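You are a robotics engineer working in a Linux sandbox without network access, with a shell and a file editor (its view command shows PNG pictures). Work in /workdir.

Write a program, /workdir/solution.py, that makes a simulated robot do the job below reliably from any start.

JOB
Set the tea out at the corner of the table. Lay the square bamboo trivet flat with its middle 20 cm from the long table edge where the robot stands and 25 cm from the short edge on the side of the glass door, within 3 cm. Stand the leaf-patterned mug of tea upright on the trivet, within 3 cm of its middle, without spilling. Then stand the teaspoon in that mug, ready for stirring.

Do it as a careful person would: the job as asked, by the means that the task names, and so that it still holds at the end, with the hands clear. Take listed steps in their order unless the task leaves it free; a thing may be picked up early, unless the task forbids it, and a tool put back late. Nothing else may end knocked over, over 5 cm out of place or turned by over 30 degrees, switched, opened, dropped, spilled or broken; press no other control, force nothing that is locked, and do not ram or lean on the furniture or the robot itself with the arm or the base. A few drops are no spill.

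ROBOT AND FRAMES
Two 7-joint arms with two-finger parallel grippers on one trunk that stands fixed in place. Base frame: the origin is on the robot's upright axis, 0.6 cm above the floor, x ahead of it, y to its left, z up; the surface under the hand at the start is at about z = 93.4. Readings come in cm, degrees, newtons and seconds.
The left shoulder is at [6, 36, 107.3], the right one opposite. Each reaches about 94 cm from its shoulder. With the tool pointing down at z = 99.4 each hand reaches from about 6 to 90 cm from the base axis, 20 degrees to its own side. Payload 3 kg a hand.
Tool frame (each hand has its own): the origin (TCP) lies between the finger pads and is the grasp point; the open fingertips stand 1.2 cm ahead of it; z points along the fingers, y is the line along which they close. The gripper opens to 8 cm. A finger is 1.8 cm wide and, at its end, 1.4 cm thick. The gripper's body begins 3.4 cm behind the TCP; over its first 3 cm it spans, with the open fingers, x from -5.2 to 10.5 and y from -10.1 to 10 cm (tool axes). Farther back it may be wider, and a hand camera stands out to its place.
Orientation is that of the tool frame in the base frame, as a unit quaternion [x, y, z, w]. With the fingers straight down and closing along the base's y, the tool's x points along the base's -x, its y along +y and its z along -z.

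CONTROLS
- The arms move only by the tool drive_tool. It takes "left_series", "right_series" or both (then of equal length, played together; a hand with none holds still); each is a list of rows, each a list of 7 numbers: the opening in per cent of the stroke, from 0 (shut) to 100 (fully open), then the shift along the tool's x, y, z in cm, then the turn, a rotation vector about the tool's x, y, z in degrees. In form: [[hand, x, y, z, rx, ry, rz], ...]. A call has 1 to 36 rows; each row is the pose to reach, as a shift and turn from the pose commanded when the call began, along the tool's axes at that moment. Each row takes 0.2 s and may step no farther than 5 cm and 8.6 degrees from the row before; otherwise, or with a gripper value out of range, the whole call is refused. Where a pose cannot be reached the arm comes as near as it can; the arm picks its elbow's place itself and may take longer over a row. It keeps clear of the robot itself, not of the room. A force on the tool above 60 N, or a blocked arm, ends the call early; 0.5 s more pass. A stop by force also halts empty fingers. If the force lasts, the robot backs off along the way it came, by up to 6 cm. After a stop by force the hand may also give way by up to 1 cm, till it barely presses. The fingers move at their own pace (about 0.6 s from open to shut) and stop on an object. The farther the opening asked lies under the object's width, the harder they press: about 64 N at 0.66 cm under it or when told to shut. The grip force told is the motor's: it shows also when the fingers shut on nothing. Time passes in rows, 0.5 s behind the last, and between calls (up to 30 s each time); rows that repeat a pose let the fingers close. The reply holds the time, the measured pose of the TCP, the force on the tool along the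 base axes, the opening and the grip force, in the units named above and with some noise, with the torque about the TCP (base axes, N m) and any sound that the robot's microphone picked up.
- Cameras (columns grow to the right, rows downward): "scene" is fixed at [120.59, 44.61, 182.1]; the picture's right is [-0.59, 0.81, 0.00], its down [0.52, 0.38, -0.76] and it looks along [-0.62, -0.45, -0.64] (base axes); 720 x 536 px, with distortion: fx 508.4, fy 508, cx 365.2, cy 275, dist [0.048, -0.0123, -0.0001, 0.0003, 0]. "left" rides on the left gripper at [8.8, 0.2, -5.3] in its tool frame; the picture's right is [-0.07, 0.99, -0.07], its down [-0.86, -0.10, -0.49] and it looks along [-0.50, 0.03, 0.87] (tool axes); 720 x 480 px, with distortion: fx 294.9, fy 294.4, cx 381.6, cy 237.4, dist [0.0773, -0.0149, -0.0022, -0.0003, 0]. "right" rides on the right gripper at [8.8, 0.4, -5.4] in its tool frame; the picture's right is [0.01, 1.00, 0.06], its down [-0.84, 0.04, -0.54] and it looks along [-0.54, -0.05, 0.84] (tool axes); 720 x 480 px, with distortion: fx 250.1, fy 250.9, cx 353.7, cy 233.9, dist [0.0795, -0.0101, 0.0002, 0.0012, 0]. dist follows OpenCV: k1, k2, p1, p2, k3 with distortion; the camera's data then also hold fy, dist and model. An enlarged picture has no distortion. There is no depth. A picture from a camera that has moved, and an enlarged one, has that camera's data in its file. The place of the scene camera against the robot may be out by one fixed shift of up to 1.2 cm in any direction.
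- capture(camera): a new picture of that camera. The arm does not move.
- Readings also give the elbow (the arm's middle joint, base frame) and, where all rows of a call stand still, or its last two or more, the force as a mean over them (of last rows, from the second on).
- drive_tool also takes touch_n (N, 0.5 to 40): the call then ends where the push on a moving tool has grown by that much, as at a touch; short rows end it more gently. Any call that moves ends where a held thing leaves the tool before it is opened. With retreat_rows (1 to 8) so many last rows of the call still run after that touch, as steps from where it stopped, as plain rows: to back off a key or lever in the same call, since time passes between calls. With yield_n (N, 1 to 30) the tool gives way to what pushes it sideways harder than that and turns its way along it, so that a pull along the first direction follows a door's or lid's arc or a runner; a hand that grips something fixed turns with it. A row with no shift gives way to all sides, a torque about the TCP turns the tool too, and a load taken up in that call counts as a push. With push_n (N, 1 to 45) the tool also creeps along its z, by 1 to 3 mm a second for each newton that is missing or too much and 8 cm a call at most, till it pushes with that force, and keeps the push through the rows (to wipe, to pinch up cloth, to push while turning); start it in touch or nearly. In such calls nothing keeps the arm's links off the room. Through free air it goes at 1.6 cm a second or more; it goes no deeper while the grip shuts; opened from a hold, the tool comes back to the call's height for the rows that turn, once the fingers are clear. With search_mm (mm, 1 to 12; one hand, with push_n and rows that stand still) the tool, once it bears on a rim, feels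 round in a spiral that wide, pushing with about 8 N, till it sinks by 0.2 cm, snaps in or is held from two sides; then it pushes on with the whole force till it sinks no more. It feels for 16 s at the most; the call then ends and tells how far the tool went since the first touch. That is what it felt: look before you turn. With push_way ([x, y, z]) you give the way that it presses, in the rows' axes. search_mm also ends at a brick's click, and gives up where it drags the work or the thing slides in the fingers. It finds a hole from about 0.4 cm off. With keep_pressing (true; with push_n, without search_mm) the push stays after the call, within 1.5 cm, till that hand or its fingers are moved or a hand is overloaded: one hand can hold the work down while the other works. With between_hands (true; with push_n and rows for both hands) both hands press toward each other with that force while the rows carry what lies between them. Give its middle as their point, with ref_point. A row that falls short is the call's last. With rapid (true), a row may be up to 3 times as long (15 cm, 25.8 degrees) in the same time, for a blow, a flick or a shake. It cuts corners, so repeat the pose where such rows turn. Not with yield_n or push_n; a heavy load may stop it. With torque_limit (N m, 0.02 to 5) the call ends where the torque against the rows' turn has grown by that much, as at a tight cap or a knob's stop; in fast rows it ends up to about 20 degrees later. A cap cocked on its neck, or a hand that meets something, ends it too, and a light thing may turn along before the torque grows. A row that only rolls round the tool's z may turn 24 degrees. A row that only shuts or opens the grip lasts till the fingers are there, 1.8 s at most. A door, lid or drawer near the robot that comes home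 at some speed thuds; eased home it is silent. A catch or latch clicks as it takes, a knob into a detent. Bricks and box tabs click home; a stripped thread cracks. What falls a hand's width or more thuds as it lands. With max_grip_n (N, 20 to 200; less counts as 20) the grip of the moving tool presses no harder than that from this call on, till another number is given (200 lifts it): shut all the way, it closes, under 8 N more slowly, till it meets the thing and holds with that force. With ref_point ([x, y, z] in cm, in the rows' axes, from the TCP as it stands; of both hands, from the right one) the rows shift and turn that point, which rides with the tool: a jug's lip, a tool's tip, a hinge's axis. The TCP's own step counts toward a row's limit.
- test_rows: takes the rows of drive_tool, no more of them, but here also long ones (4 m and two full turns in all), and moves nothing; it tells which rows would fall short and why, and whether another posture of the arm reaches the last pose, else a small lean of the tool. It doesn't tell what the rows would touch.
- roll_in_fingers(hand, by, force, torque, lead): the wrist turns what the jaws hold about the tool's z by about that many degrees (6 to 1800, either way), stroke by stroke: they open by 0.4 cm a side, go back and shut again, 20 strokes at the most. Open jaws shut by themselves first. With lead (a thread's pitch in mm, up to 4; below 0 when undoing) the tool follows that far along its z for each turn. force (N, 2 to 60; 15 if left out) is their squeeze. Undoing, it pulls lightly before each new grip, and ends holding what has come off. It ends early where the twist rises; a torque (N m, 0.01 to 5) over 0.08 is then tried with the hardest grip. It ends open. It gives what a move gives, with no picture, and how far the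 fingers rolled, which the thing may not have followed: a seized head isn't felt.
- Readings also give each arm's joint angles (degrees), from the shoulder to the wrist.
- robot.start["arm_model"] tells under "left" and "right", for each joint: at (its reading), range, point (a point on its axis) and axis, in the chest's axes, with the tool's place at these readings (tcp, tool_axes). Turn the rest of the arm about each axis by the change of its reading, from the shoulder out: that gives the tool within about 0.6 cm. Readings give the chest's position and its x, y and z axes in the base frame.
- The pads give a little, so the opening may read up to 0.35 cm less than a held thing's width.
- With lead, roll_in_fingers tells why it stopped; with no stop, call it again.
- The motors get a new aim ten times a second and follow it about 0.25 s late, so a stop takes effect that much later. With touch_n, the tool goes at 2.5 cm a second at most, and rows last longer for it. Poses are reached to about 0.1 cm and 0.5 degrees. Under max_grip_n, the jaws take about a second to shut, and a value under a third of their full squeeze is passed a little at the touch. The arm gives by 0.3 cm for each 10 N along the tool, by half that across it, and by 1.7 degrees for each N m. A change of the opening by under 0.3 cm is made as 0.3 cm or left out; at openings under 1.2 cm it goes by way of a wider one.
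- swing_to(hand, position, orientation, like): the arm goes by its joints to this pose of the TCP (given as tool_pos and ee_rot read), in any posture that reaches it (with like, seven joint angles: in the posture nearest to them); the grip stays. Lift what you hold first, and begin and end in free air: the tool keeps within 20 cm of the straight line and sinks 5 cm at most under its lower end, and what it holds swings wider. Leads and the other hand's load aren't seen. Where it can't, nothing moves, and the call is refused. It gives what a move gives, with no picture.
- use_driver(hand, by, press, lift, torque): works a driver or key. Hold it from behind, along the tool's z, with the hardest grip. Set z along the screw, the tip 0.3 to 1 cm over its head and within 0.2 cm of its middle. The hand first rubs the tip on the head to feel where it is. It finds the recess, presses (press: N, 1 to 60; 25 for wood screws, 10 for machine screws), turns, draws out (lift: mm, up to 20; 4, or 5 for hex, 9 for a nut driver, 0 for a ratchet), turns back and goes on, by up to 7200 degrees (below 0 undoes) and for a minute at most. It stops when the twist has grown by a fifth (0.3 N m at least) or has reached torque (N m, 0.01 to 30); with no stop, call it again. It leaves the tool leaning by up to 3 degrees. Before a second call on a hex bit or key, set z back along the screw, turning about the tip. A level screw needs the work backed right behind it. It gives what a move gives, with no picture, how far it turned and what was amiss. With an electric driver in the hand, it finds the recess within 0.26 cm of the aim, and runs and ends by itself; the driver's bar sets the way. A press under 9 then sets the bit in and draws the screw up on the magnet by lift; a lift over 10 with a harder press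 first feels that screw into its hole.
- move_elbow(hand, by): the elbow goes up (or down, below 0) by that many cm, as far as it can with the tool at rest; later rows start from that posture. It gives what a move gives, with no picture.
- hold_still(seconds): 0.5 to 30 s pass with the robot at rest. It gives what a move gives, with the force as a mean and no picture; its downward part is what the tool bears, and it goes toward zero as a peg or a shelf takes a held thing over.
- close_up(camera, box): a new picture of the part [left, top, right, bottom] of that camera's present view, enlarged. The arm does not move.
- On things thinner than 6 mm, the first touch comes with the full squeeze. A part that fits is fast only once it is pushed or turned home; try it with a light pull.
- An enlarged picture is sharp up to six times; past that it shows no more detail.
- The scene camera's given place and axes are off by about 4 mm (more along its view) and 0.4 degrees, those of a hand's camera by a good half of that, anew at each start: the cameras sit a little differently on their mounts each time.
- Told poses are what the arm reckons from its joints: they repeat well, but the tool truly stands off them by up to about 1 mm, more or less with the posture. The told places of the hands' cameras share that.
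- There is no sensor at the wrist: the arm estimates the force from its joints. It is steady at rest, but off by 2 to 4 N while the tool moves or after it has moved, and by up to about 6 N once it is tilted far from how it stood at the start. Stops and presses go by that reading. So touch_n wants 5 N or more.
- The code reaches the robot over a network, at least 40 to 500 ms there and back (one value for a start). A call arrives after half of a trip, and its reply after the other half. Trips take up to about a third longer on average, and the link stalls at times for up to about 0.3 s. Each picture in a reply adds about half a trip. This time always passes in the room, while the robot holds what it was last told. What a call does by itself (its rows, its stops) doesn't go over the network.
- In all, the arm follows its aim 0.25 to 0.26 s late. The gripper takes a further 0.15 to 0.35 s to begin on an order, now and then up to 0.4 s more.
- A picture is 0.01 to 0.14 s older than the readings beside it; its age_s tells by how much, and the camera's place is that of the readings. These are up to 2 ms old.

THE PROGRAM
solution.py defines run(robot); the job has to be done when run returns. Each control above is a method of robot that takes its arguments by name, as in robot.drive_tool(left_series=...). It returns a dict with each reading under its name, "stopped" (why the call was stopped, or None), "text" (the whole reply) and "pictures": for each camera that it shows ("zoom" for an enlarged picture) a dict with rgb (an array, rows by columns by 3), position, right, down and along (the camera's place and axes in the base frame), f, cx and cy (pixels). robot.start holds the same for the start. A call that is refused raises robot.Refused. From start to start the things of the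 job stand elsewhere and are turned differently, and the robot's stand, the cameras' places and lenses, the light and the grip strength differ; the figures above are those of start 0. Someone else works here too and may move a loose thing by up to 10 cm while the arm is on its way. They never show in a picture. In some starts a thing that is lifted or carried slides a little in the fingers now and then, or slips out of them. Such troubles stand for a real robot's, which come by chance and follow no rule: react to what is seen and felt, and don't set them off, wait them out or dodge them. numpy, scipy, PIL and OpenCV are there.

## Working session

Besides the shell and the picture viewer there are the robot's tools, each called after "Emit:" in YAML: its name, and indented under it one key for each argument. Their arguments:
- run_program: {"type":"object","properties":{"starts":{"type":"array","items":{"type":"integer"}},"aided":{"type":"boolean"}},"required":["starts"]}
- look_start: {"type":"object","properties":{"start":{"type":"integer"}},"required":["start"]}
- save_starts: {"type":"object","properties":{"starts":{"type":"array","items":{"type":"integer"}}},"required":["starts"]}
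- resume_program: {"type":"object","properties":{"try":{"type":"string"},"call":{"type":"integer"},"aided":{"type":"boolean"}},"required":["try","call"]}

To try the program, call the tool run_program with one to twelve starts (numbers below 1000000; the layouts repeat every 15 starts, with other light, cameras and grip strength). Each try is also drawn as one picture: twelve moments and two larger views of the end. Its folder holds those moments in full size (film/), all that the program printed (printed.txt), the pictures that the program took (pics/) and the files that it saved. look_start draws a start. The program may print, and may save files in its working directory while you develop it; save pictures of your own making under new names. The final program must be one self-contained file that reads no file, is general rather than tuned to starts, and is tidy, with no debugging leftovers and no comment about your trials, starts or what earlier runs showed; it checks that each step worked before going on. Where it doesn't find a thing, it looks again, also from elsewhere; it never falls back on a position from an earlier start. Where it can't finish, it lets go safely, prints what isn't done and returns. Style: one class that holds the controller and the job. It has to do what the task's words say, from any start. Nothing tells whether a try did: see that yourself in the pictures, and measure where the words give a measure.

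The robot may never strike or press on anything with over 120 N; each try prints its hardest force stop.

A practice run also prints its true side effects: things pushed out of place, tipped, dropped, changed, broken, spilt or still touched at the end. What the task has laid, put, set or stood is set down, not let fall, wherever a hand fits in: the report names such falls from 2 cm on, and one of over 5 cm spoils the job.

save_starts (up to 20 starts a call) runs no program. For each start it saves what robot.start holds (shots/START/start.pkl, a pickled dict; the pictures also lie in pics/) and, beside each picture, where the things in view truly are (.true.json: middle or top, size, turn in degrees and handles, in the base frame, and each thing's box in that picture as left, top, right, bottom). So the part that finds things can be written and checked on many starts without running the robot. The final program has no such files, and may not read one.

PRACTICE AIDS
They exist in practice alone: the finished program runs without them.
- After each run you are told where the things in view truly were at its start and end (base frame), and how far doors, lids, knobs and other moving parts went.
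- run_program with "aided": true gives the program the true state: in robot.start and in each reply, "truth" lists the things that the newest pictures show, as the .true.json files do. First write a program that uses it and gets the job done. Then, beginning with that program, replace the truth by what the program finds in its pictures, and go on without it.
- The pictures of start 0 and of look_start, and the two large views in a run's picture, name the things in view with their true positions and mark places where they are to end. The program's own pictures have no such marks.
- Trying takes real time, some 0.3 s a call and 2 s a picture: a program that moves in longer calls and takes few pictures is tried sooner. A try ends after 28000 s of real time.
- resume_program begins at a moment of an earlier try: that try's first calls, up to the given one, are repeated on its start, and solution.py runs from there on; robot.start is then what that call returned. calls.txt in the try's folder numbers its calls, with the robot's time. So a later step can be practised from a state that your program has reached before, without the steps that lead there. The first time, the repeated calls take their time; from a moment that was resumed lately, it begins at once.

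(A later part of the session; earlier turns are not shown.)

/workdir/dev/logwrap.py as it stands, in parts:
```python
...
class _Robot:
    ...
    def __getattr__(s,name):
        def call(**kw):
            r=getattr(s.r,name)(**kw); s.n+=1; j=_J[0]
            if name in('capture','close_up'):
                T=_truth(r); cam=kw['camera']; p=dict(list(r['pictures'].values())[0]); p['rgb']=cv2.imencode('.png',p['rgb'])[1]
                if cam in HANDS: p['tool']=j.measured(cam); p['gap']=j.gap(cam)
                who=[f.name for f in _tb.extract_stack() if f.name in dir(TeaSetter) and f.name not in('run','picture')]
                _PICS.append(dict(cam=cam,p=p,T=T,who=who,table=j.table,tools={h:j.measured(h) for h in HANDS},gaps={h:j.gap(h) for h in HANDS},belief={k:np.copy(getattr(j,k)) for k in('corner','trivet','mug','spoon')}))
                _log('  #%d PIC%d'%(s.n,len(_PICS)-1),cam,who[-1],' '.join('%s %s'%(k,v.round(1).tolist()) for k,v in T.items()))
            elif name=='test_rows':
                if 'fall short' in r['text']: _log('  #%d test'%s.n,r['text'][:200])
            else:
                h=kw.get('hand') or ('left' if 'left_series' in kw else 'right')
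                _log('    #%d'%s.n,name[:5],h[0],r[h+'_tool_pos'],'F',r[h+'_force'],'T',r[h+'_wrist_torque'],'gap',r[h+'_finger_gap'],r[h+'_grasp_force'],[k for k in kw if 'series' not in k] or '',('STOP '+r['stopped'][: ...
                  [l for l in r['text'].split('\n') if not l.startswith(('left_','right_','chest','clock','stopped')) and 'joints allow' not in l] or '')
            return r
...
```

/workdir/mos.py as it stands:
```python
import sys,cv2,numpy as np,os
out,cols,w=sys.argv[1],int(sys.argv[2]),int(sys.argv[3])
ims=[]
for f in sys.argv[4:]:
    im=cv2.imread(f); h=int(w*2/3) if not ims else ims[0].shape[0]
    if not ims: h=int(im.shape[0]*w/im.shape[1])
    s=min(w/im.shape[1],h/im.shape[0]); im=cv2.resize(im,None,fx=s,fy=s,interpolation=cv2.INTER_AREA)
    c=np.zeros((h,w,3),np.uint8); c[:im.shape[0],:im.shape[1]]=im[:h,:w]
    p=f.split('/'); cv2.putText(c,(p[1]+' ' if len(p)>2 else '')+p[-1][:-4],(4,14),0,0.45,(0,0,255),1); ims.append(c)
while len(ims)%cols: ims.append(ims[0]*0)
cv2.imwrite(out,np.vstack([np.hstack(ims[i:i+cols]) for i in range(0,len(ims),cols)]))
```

```bash
cd /workdir; sed -i "s/who=\[f.name for/who=['end']+[f.name for/" dev/logwrap.py; grep -v "^ *[0-9.]*     #" runs/007_start0/log.txt | sed -n '22,42p' | cut -c1-200; echo; sed -n '/plan_carry/,$p' runs/007_start5/log.txt | cut -c1-230 | sed 's/: the force on.*//; s/trivet \[[^]]*\]//'
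```

```text
  32.4 feel (right, [ 55.5  -27.38  90.6  180.     0.     0.  ]) -> True
  34.2 touch_table () -> None
  34.2 find_corner  -> None
  34.2 find_corner  -> None
  34.2 find_corner  -> None
  34.2 find_corner  -> [ 22.   -48.75   1.12]
  34.2 survey () -> None
  40.0   #17 PIC4 left inspect trivet [37.4, 38.7, 93.8, -72.0, 0.0, 93.4, 94.2] mug [92.2, -38.4, 98.4, -95.0, 0.0, 93.4, 103.4] teaspoon [65.8, 4.0, 94.1, 149.0, 0.0, 93.4, 94.8]
  40.0 find_trivet  -> (0.90, [37.3 38.7 20. ])
  40.0 plan_slide (arr(66, 2)) -> (left, arr(66, 6))
  42.9   #20 PIC5 left still_there trivet [37.4, 38.7, 93.8, -72.0, 0.0, 93.4, 94.2] mug [92.2, -38.4, 98.4, -95.0, 0.0, 93.4, 103.4] teaspoon [65.8, 4.0, 94.1, 149.0, 0.0, 93.4, 94.8]
  42.9 find_trivet  -> (0.88, [37.3 38.7 20. ])
  42.9 still_there (trivet, left) -> True
  49.5 feel (left, [ 37.3   38.7   95.12 184.93  25.     0.  ]) -> True
  63.8 slide_trivet (arr(66, 2), 12.00) -> None
  71.9   #30 PIC6 right inspect trivet [41.5, -23.3, 93.8, -72.0, 0.0, 93.4, 94.2] mug [92.2, -38.4, 98.4, -95.0, 0.0, 93.4, 103.4] teaspoon [65.8, 4.0, 94.1, 149.0, 0.0, 93.4, 94.8]
  71.9 find_trivet  -> (0.92, [ 41.14 -23.06  15.  ])
  71.9 lay_trivet () -> None
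  75.8   #32 PIC7 right inspect trivet [41.5, -23.3, 93.8, -72.0, 0.0, 93.4, 94.2] mug [92.2, -38.4, 98.4, -95.0, 0.0, 93.4, 103.4] teaspoon [65.8, 4.0, 94.1, 149.0, 0.0, 93.4, 94.8]
  75.8 find_mug  -> (0.71, [ 92.23 -38.2    0.98])
  75.8 find_handle  -> 88

 121.1 plan_carry (arr(30, 2)) -> (right, (-143.44, 1, 0), 0)
 121.1     #69 drive r [55.42, -3.95, 110.76] F [-1.6, -0.1, 0.6] T [0.06, -0.21, -0.12] gap 3.04 0.1   
 123.4   #70 PIC17 right still_there  mug [53.5, -1.0, 98.6, -86.0, 0.0, 93.6, 103.6] teaspoon [64.0, -14.9, 94.3, 107.0, 0.0, 93.6, 95.0]
 123.4 find_mug  -> (0.96, [53.24 -1.1   0.98])
 123.4 find_handle  -> 100
 123.4 still_there (mug, right) -> True
 123.4     #71 drive r [55.45, -4.07, 105.56] F [-1.8, 0.9, -0.1] T [-0.12, -0.23, -0.03] gap 3.04 0.1   
 125.0     #72 drive r [55.49, -4.11, 102.69] F [-1.4, 0.6, -0.9] T [-0.02, -0.2, -0.01] gap 3.04 0.0 ['touch_n']  
 127.8 feel (right, [ 55.46  -4.1  102.69 216.56   0.     0.  ]) -> False
 127.8     #73 drive r [55.51, -4.11, 102.74] F [-1.7, 0.8, 0.2] T [0.24, -0.05, -0.04] gap 0.57 64.5   
 129.3     #74 drive r [55.51, -4.12, 104.37] F [-1.0, 1.1, -6.1] T [-0.22, -0.21, -0.04] gap 0.57 64.3   
 130.9   #75 PIC18 right carry_mug  mug [53.4, -1.2, 100.2, -83.0, 2.0, 95.0, 105.4] teaspoon [64.0, -14.9, 94.3, 107.0, 0.0, 93.6, 95.0]
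 130.9     #76 drive r [51.35, -12.08, 104.37] F [-0.7, 2.4, -5.3] T [-0.43, -0.19, -0.07] gap 0.57 64.5   
 133.2   #77 PIC19 right carry_mug  mug [49.3, -9.2, 100.2, -83.0, 2.0, 95.0, 105.4] teaspoon [64.0, -14.9, 94.3, 107.0, 0.0, 93.6, 95.0]
 133.2     #78 drive r [46.8, -20.89, 104.38] F [-0.8, 0.4, -5.8] T [-0.24, -0.2, -0.06] gap 0.57 64.0   
 135.7   #79 PIC20 right carry_mug  mug [44.7, -18.0, 100.2, -83.0, 1.0, 95.1, 105.4] teaspoon [64.0, -14.9, 94.3, 107.0, 0.0, 93.6, 95.0]
 135.7     #80 drive r [42.15, -29.72, 104.36] F [-0.9, 0.3, -7.1] T [-0.2, -0.23, -0.01] gap 0.57 64.8   
 138.2   #81 PIC21 right carry_mug  mug [40.1, -26.8, 100.2, -83.0, 1.0, 95.0, 105.3] teaspoon [64.0, -14.9, 94.3, 107.0, 0.0, 93.6, 95.0]
 138.2     #82 drive r [42.23, -29.7, 103.62] F [-1.5, -0.1, -5.6] T [-0.19, -0.29, -0.01] gap 0.57 64.4 ['touch_n'] STOP stopped in row 6 (right hand)
 140.1     #83 drive r [42.19, -29.75, 103.6] F [-2.4, 0.1, -4.8] T [-0.17, -0.34, 0.04] gap 0.57 64.4 ['touch_n'] STOP stopped in row 4 (right hand)
 141.4 feel (right, [ 42.13 -29.71 102.18 216.53  -0.06  -0.03]) -> True
 141.4     #84 drive r [42.1, -29.74, 103.63] F [-2.6, -0.5, -0.6] T [0.21, -0.23, -0.01] gap 2.36 0.0   
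 142.8     #85 drive r [42.07, -29.74, 109.56] F [-3.7, 1.8, -2.0] T [-0.21, -0.46, -0.12] gap 2.36 0.0   
 144.6 carry_mug ([ 39.89 -26.7 ]) -> None
 144.6     #86 drive r [46.26, -24.97, 115.56] F [-0.3, 0.0, 0.1] T [-0.08, 0.09, -0.03] gap 7.98 0.1   
 146.6   #87 PIC22 right inspect  mug [40.2, -26.8, 99.4, -83.0, 0.0, 94.4, 104.4] teaspoon [64.0, -14.9, 94.3, 107.0, 0.0, 93.6, 95.0]
 146.6 find_mug  -> (0.32, [ 42.19 -27.11   0.97])
 146.6     #88 drive r [35.95, -48.0, 128.04] F [1.1, 1.9, -1.1] T [-0.11, 0.2, 0.06] gap 7.98 0.1   
 149.1     #89 drive l [39.44, -26.48, 117.34] F [-0.8, 0.5, 1.0] T [-0.17, 0.04, -0.11] gap 8.02 0.1   
 153.8   #90 PIC23 left inspect  mug [40.2, -26.8, 99.4, -83.0, 0.0, 94.4, 104.4] teaspoon [64.0, -14.9, 94.3, 107.0, 0.0, 93.6, 95.0]
 153.8 find_mug  -> (0.97, [ 40.03 -26.48   1.01])
 153.8 find_handle  -> 94
 153.8 stand_mug () -> None
 153.8     #91 drive l [35.97, 48.09, 127.63] F [-1.1, -1.1, 0.8] T [0.0, -0.24, -0.04] gap 8.02 0.0   
 158.6     #92 drive r [66.55, -13.5, 113.63] F [0.1, 1.5, 0.6] T [-0.13, 0.0, 0.03] gap 7.98 0.0   
 161.9   #93 PIC24 right inspect  mug [40.2, -26.8, 99.4, -83.0, 0.0, 94.4, 104.4] teaspoon [64.0, -14.9, 94.3, 107.0, 0.0, 93.6, 95.0]
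 161.9 find_spoon  -> (0.69, [ 63.61 -14.64 105.57])
 161.9 plan_dip () -> (right, 15.57)
 161.9     #96 drive r [65.07, -19.72, 104.27] F [2.8, 0.8, -1.1] T [-0.12, 0.27, 0.28] gap 3.42 0.1   
 166.5   #97 PIC25 right still_there  mug [40.2, -26.8, 99.4, -83.0, 0.0, 94.4, 104.4] teaspoon [64.0, -14.9, 94.3, 107.0, 0.0, 93.6, 95.0]
 166.5 find_spoon  -> (0.74, [ 63.75 -14.44 106.7 ])
 166.5 still_there (spoon, right) -> True
 166.5     #98 drive r [65.22, -19.5, 97.32] F [-0.1, 0.9, 0.9] T [-0.23, -0.05, 0.03] gap 3.42 0.0   
 168.1     #99 drive r [65.25, -19.5, 95.25] F [0.8, 1.1, -0.1] T [-0.11, 0.02, 0.18] gap 3.42 0.2 ['touch_n']  
 170.3 feel (right, [ 65.27 -19.51  95.27 106.7   35.     0.  ]) -> False
 170.3     #100 drive r [65.26, -19.5, 95.25] F [0.9, 1.1, 0.1] T [-0.13, 0.04, 0.19] gap 0.72 64.1   
 172.1     #101 drive r [65.33, -19.48, 97.31] F [1.3, 0.2, -0.3] T [-0.23, -0.01, 0.02] gap 0.72 63.9   
 173.7   #102 PIC26 right pick_spoon  mug [40.2, -26.8, 99.4, -83.0, 0.0, 94.4, 104.4] teaspoon [64.0, -14.9, 96.4, 106.0, 1.0, 95.7, 97.1]
 173.7 pick_spoon (right, (-5.30, 0, 35.00)) -> [ 65.26 -19.5   95.26 106.85  35.01  -0.09]
 173.7     #103 drive r [52.92, -22.85, 113.68] F [-1.9, 0.4, -1.7] T [-0.04, -0.23, 0.07] gap 0.72 63.8   
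 179.2     #104 drive r [37.66, -27.08, 119.15] F [0.4, 1.0, 1.5] T [-0.09, -0.09, 0.03] gap 0.72 64.1   
 184.5   #105 PIC27 right dip_spoon  mug [40.2, -26.8, 99.4, -83.0, 0.0, 94.4, 104.4] teaspoon [38.0, -27.0, 114.2, 14.0, 76.0, 107.3, 121.2]
 184.5     #106 drive r [37.95, -27.04, 112.55] F [1.3, 1.3, 0.6] T [-0.13, 0.08, 0.04] gap 0.72 63.9 ['touch_n']  
 189.4 feel (right, [ 37.95 -27.06 112.49 375.57 -40.     0.  ]) -> False
 189.4     #107 drive r [38.59, -26.91, 107.11] F [0.8, 1.0, -0.1] T [-0.01, 0.27, 0.08] gap 0.72 64.3 ['touch_n']  
 193.6 feel (right, [ 38.62 -26.87 107.09 375.57 -40.     0.  ]) -> False
 193.6   #108 PIC28 right dip_spoon  mug [40.2, -26.8, 99.4, -83.0, 0.0, 94.4, 104.4] teaspoon [39.0, -26.9, 102.2, 13.0, 75.0, 95.3, 109.1]
 193.6     #109 drive r [38.6, -26.91, 107.12] F [0.9, 1.1, 0.1] T [-0.01, 0.26, 0.08] gap 2.62 0.2   
 195.3     #110 drive r [38.68, -26.88, 113.12] F [0.0, 3.4, 0.4] T [-0.15, 0.07, 0.24] gap 2.62 0.1   
 197.1 dip_spoon (right, 15.57) -> True
 197.1     #111 drive r [42.52, -25.81, 115.6] F [-1.1, -1.5, -0.3] T [0.17, -0.13, 0.05] gap 7.98 0.1   
 200.9     #112 drive r [46.26, -24.74, 117.6] F [-0.3, 0.3, -0.6] T [-0.07, 0.01, 0.04] gap 7.98 0.1   
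 204.7   #113 PIC29 right inspect  mug [40.2, -26.8, 99.4, -83.0, 0.0, 94.4, 104.4] teaspoon [39.5, -27.0, 100.8, 18.0, 58.0, 94.5, 107.1]
 204.7 find_mug  -> (0.33, [ 39.48 -29.3    1.  ])
 204.7     #114 drive r [36.06, -48.07, 127.94] F [-0.3, 2.0, -0.2] T [-0.24, -0.06, 0.06] gap 7.98 0.0   
 207.2     #115 drive l [39.18, -25.31, 118.8] F [-1.4, -1.3, 2.0] T [0.15, 0.06, 0.02] gap 8.02 0.1   
 211.7   #116 PIC30 left inspect  mug [40.2, -26.8, 99.4, -83.0, 0.0, 94.4, 104.4] teaspoon [39.5, -27.0, 100.8, 18.0, 58.0, 94.5, 107.1]
 211.7 find_mug  -> (0.88, [ 39.99 -26.44   1.02])
 211.7 find_handle  -> 88
 211.7 stand_spoon () -> None
 211.7     #117 drive l [36.0, 47.98, 128.0] F [-1.4, -0.3, 2.6] T [-0.11, -0.15, -0.1] gap 8.02 0.0   
 216.2 table 93.61999999999999 goal [ 39.86 -26.67]
```

View /workdir/runs/007_start5/film.png

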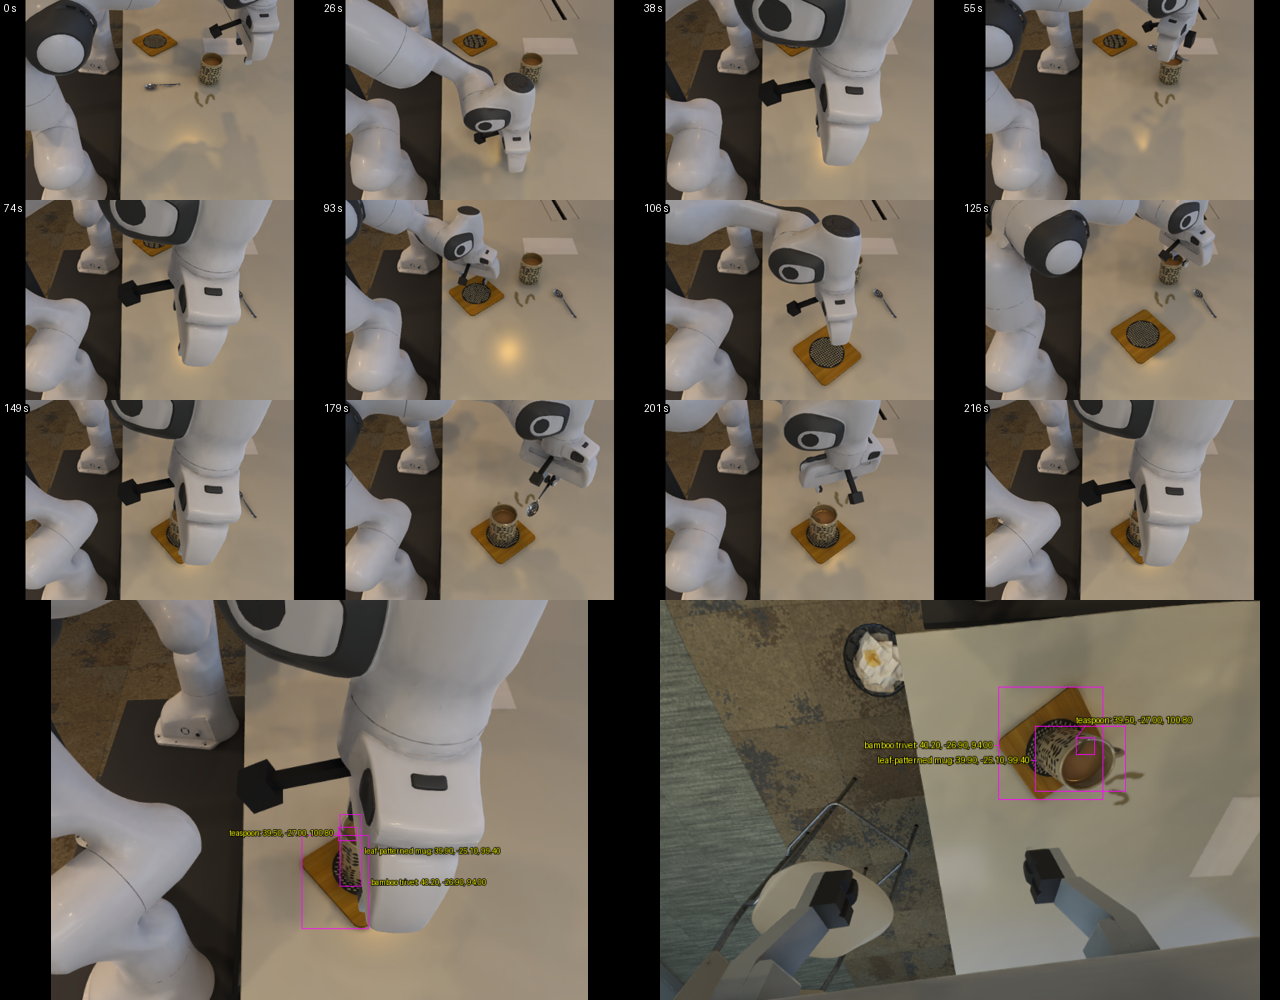

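```bash
cd /workdir; P=($(ls runs/007_start5/pics/*.png | tail -n +4)); python3 mos.py pics/a.png 4 480 ${P[17]} ${P[18]} ${P[21]} ${P[22]} ${P[25]} ${P[26]} ${P[27]} ${P[29]}
```

```text
(no output)
```

View /workdir/pics/a.png

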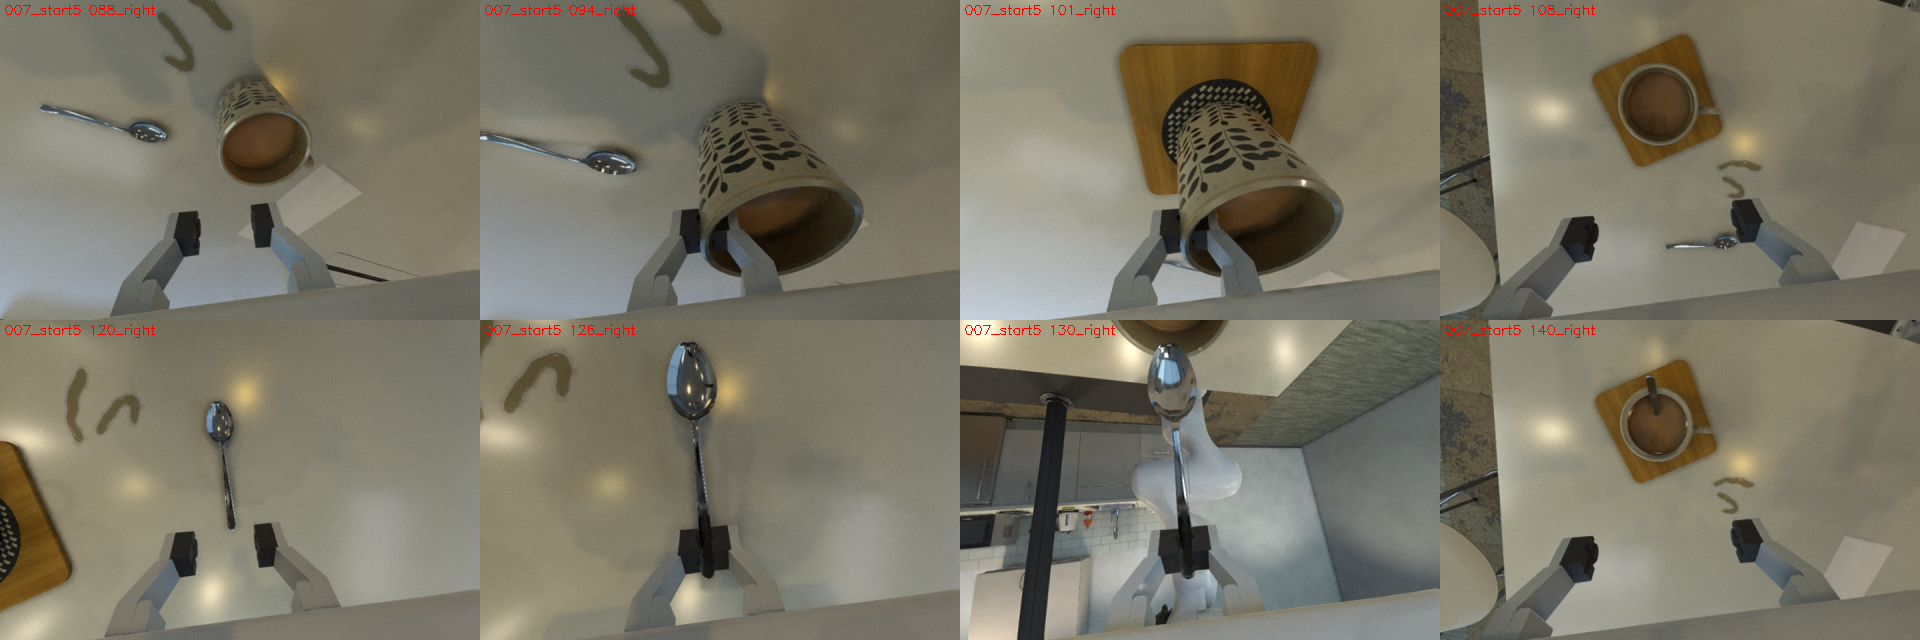

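```bash
cd /workdir && ls -la . src dev runs | head -100 && cat build.sh && cat src/a_geom.py
```

```text
.:
total 108
drwxr-xr-x 10 agent agent  4096 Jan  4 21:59 .
drwxr-xr-x 22 root  root   4096 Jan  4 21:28 ..
drwxr-xr-x  2 agent agent  4096 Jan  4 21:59 __pycache__
-rwxr-xr-x  1 agent agent   145 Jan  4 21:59 build.sh
drwxr-xr-x  2 agent agent  4096 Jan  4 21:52 data
drwxr-xr-x  2 agent agent  4096 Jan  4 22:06 dev
-rw-r--r--  1 agent agent   494 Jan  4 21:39 dump.py
-rw-r--r--  1 agent agent   655 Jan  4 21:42 mos.py
drwxr-xr-x  2 agent agent  4096 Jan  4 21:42 pics
drwxr-xr-x 33 agent agent  4096 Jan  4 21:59 runs
drwxr-xr-x 22 agent agent  4096 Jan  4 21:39 shots
-rw-r--r--  1 agent agent 53523 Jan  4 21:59 solution.py
drwxr-xr-x  2 agent agent  4096 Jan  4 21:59 src
drwxr-xr-x  3 agent agent  4096 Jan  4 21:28 start0

dev:
total 40
drwxr-xr-x  2 agent agent 4096 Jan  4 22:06 .
drwxr-xr-x 10 agent agent 4096 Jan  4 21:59 ..
-rw-r--r--  1 agent agent 2591 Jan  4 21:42 base.py
-rw-r--r--  1 agent agent 3432 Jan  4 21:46 collect.py
-rw-r--r--  1 agent agent 1398 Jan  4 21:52 ds.py
-rw-r--r--  1 agent agent 1549 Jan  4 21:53 e1.py
-rw-r--r--  1 agent agent 3381 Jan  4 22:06 logwrap.py
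-rw-r--r--  1 agent agent 1393 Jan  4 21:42 m1.py
-rw-r--r--  1 agent agent  557 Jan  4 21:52 v1.py
-rw-r--r--  1 agent agent 1196 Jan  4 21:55 v2.py

runs:
total 132
drwxr-xr-x 33 agent agent 4096 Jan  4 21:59 .
drwxr-xr-x 10 agent agent 4096 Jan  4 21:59 ..
drwxr-xr-x  4 agent agent 4096 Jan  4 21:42 002_start3
drwxr-xr-x  4 agent agent 4096 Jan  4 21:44 003_start3
drwxr-xr-x  4 agent agent 4096 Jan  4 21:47 004_start0
drwxr-xr-x  4 agent agent 4096 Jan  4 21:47 004_start13
drwxr-xr-x  4 agent agent 4096 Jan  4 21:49 005_start1
drwxr-xr-x  4 agent agent 4096 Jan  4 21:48 005_start10
drwxr-xr-x  4 agent agent 4096 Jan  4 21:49 005_start11
drwxr-xr-x  4 agent agent 4096 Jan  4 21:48 005_start12
drwxr-xr-x  4 agent agent 4096 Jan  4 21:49 005_start2
drwxr-xr-x  4 agent agent 4096 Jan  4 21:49 005_start3
drwxr-xr-x  4 agent agent 4096 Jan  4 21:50 005_start4
drwxr-xr-x  4 agent agent 4096 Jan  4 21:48 005_start5
drwxr-xr-x  4 agent agent 4096 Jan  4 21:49 005_start6
drwxr-xr-x  4 agent agent 4096 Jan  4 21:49 005_start7
drwxr-xr-x  4 agent agent 4096 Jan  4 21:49 005_start8
drwxr-xr-x  4 agent agent 4096 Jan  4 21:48 005_start9
drwxr-xr-x  4 agent agent 4096 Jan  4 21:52 006_start14
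drwxr-xr-x  4 agent agent 4096 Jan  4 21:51 006_start15
drwxr-xr-x  4 agent agent 4096 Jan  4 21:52 006_start16
drwxr-xr-x  4 agent agent 4096 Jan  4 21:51 006_start17
drwxr-xr-x  4 agent agent 4096 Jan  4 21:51 006_start18
drwxr-xr-x  4 agent agent 4096 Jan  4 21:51 006_start19
drwxr-xr-x  4 agent agent 4096 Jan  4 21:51 006_start20
drwxr-xr-x  4 agent agent 4096 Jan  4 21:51 006_start21
drwxr-xr-x  4 agent agent 4096 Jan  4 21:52 006_start22
drwxr-xr-x  4 agent agent 4096 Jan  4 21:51 006_start23
drwxr-xr-x  4 agent agent 4096 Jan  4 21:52 006_start24
drwxr-xr-x  4 agent agent 4096 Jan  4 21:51 006_start25
drwxr-xr-x  4 agent agent 4096 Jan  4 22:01 007_start0
drwxr-xr-x  4 agent agent 4096 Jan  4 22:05 007_start4
drwxr-xr-x  4 agent agent 4096 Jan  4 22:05 007_start5

src:
total 68
drwxr-xr-x  2 agent agent  4096 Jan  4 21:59 .
drwxr-xr-x 10 agent agent  4096 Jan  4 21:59 ..
-rw-r--r--  1 agent agent  6623 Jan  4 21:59 a_geom.py
-rw-r--r--  1 agent agent 12840 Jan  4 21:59 b_vision.py
-rw-r--r--  1 agent agent  5359 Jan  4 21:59 c_plan.py
-rw-r--r--  1 agent agent 25328 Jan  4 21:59 d_job.py
#!/bin/bash
cd /workdir; cat src/[a-d]_*.py > solution.py
for x in "$@"; do cat dev/$x.py >> solution.py; done
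python3 -m py_compile solution.py
"""Set the tea out: trivet to the table's corner, mug on the trivet, spoon in the mug.

Lengths are in cm and angles in degrees, in the robot's base frame. A pose of a tool is
[x, y, z, heading, pitch, roll]: the heading is the bearing of the tool's x axis (the camera's
side), and a positive pitch swings the fingers from straight down toward that heading.
"""
from itertools import islice, product, takewhile

import cv2
import numpy as np
from scipy import ndimage, optimize, sparse
from scipy.sparse.csgraph import dijkstra
from scipy.spatial import cKDTree
from scipy.spatial.transform import Rotation

HANDS = ("left", "right")
FROM_LONG_EDGE, FROM_SHORT_EDGE = 20.0, 25.0
ROUGH_TABLE_HEIGHT = 93.4

# Shapes of the things. The spoon's outline is (place along it, half width), handle first.
TRIVET_SIDE, TRIVET_RADIUS, TRIVET_INLAY, TRIVET_HEIGHT = 15.8, 10.7, 5.0, 0.8
MUG_RADIUS, MUG_WALL, MUG_HEIGHT, MUG_FLOOR = 4.0, 0.35, 10.0, 0.6
MUG_HANDLE = np.array([(4.4, 8.25), (4.8, 8.5), (5.2, 8.6), (5.7, 8.55), (6.15, 8.35), (6.5, 8.0),
                       (6.75, 7.5), (6.85, 6.5), (6.6, 5.3), (6.2, 4.5), (5.65, 3.7), (4.6, 2.4)])
SPOON_OUTLINE = np.array([(-7.0, 0.15), (-6.6, 0.45), (-5.0, 0.5), (-2.0, 0.33), (1.0, 0.2),
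                          (2.0, 0.25), (2.5, 0.8), (3.2, 1.3), (4.2, 1.45), (5.4, 1.25),
                          (6.4, 0.8), (7.0, 0.2)])
SPOON_HALF, SPOON_HEIGHT = 7.0, 1.4

# The gripper in its tool frame, as boxes of (x, y, z) ranges: palm, sensor, camera, wrist.
STROKE, FINGERTIP = 8.0, 1.2
GRIPPER_BOXES = np.array([[(-2.2, 3.3), (-10.2, 10.2), (-10.0, -3.4)],
                          [(-5.2, -2.0), (-2.0, 2.0), (-10.0, -3.4)],
                          [(6.5, 11.3), (-2.0, 2.0), (-9.0, -3.2)],
                          [(-7.5, 7.5), (-7.5, 7.5), (-32.0, -9.0)]])

# The arms: shoulders, lengths from the wrist on, and the heading, against the way that the arm
# points, at which the last joint is in the middle of its range.
SHOULDER = {"left": np.array([6.0, 36.0, 107.3]), "right": np.array([6.0, -36.0, 107.3])}
TOOL_LENGTH, WRIST_OFFSET = 20.7, 8.8
MIDDLE_HEADING = {"left": 135.0, "right": 225.0}
CAMERA_MOUNT = np.array([8.8, 0.0, -5.3])

# Poses of the left hand, mirrored for the right: out of the way, and for looking over the table.
PARKED = (36, 48, 128, 180, 10, 0)
OVERVIEWS = [[(56, 25, 131, 180, -3, 0), (40, 28, 137, 180, 20, 0)],
             [(60, 42, 129, 180, -8, 0), (38, 46, 138, 180, 22, 0)],
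             [(62, 16, 127, 180, -5, 0), (42, 16, 134, 180, 25, 0)]]

ROW_TIME = 0.2
TRAVEL_HEIGHT = 20.0
TOUCH_FORCE = 7.0
RIM_DEPTH = 1.9  # the fingertips stay above the tea
CARRY_HEIGHT = 1.7
SPOON_GRIP, SPOON_GRIP_PITCH, SPOON_STEEPNESS = -5.3, 35.0, 75.0
END_HOLD = (SPOON_GRIP, 0, SPOON_GRIP_PITCH)
SURE = {"trivet": 0.6, "mug": 0.6, "spoon": 0.45}  # least scores of a sighting


def direction(angle):
    """Level unit vector of a bearing."""
    return np.stack([np.cos(np.radians(angle)), np.sin(np.radians(angle))], -1)


def bearing(vector):
    return np.degrees(np.arctan2(vector[1], vector[0]))


def wrap(angle, about=0.0):
    return (angle - about + 180) % 360 - 180 + about


def distance(a, b):
    """Level distance between points."""
    return np.linalg.norm(np.asarray(a)[..., :2] - np.asarray(b)[..., :2], axis=-1)


def turned(points, angle):
    """Level points turned about the origin."""
    return np.asarray(points) @ np.array([direction(angle), direction(angle + 90)])


def at_height(points, z):
    """Level points raised to a height."""
    points = np.asarray(points, float)[..., :2]
    return np.concatenate([points, np.broadcast_to(z, points.shape[:-1])[..., None]], -1)


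def circle(radius, count=48):
    return radius * direction(np.arange(count) * 360 / count)


def attitude(pose):
    return Rotation.from_euler("ZYX", [pose[3], -pose[4], 180 + pose[5]], degrees=True)


def level_grid(middle, half, cell):
    """Points of a level grid; x grows with the rows and y with the columns."""
    steps = np.arange(-round(half / cell), round(half / cell) + 1) * cell
    return np.stack(np.meshgrid(middle[0] + steps, middle[1] + steps, indexing="ij"), -1)


def project(picture, points):
    """Pixels of points; those behind or far beside the camera land outside the picture."""
    axes = np.array([picture["right"], picture["down"], picture["along"]])
    local = (points - picture["position"]) @ axes.T
    x, y = (local[..., i] / np.maximum(local[..., 2], 1e-2) for i in (0, 1))
    k1, k2, p1, p2, k3 = picture.get("dist", np.zeros(5))
    r2 = np.minimum(x * x + y * y, 4.0)
    gain = 1 + r2 * (k1 + r2 * (k2 + r2 * k3))
    near = r2 < 4.0
    u = x * gain + near * (2 * p1 * x * y + p2 * (r2 + 2 * x * x))
    v = y * gain + near * (2 * p2 * x * y + p1 * (r2 + 2 * y * y))
    pixels = np.stack([picture["cx"] + picture["f"] * u,
                       picture["cy"] + picture.get("fy", picture["f"]) * v], -1)
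    return np.clip(pixels, -9999, 9999).astype(np.float32)


def covered(picture, solids):
    """The picture with the pixels of some convex solids marked as not to be used."""
    usable = picture["usable"].copy()
    for corners in solids:
        if ((corners - picture["position"]) @ picture["along"]).max() > 0:
            cv2.fillConvexPoly(usable, cv2.convexHull(project(picture, corners).astype(np.int32)), 0)
    return {**picture, "usable": usable}


def sample(picture, points):
    """Log colours of the picture at a 2-D array of points, and where these can be used."""
    pixels = project(picture, points)
    colours = cv2.remap(picture["log"], pixels, None, cv2.INTER_LINEAR, borderMode=cv2.BORDER_REPLICATE)
    return colours, cv2.remap(picture["usable"], pixels, None, cv2.INTER_NEAREST) > 0


def prepared(picture, pose=None, gap=STROKE):
    """The picture with log colours added and, for a hand's camera, its gripper covered."""
    rgb = np.asarray(picture["rgb"], np.float32)
    picture = {**picture, "log": np.log(rgb + 10), "usable": np.ones(rgb.shape[:2], np.uint8)}
    if pose is None:
        return picture
    boxes = [[(-2.2, 2.2), (-10.2, 10.2), (-6.0, -3.2)]]
    for side in (-1, 1):
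        boxes.append([(-1.25, 1.25), side * (gap / 2 + np.array([-0.3, 1.8])), (-1.1, 1.45)])
        boxes.append([(-1.35, 1.35), side * (gap / 2 + np.array([-0.2, 3.0])), (-4.0, -0.7)])
    corners = [np.stack(np.meshgrid(*box), -1).reshape(-1, 3) for box in boxes]
    return covered(picture, [attitude(pose).apply(box) + pose[:3] for box in corners])


def warmth(colours):
    """How far log colours lean toward orange."""
    return colours[..., 0] - colours[..., 2]
```

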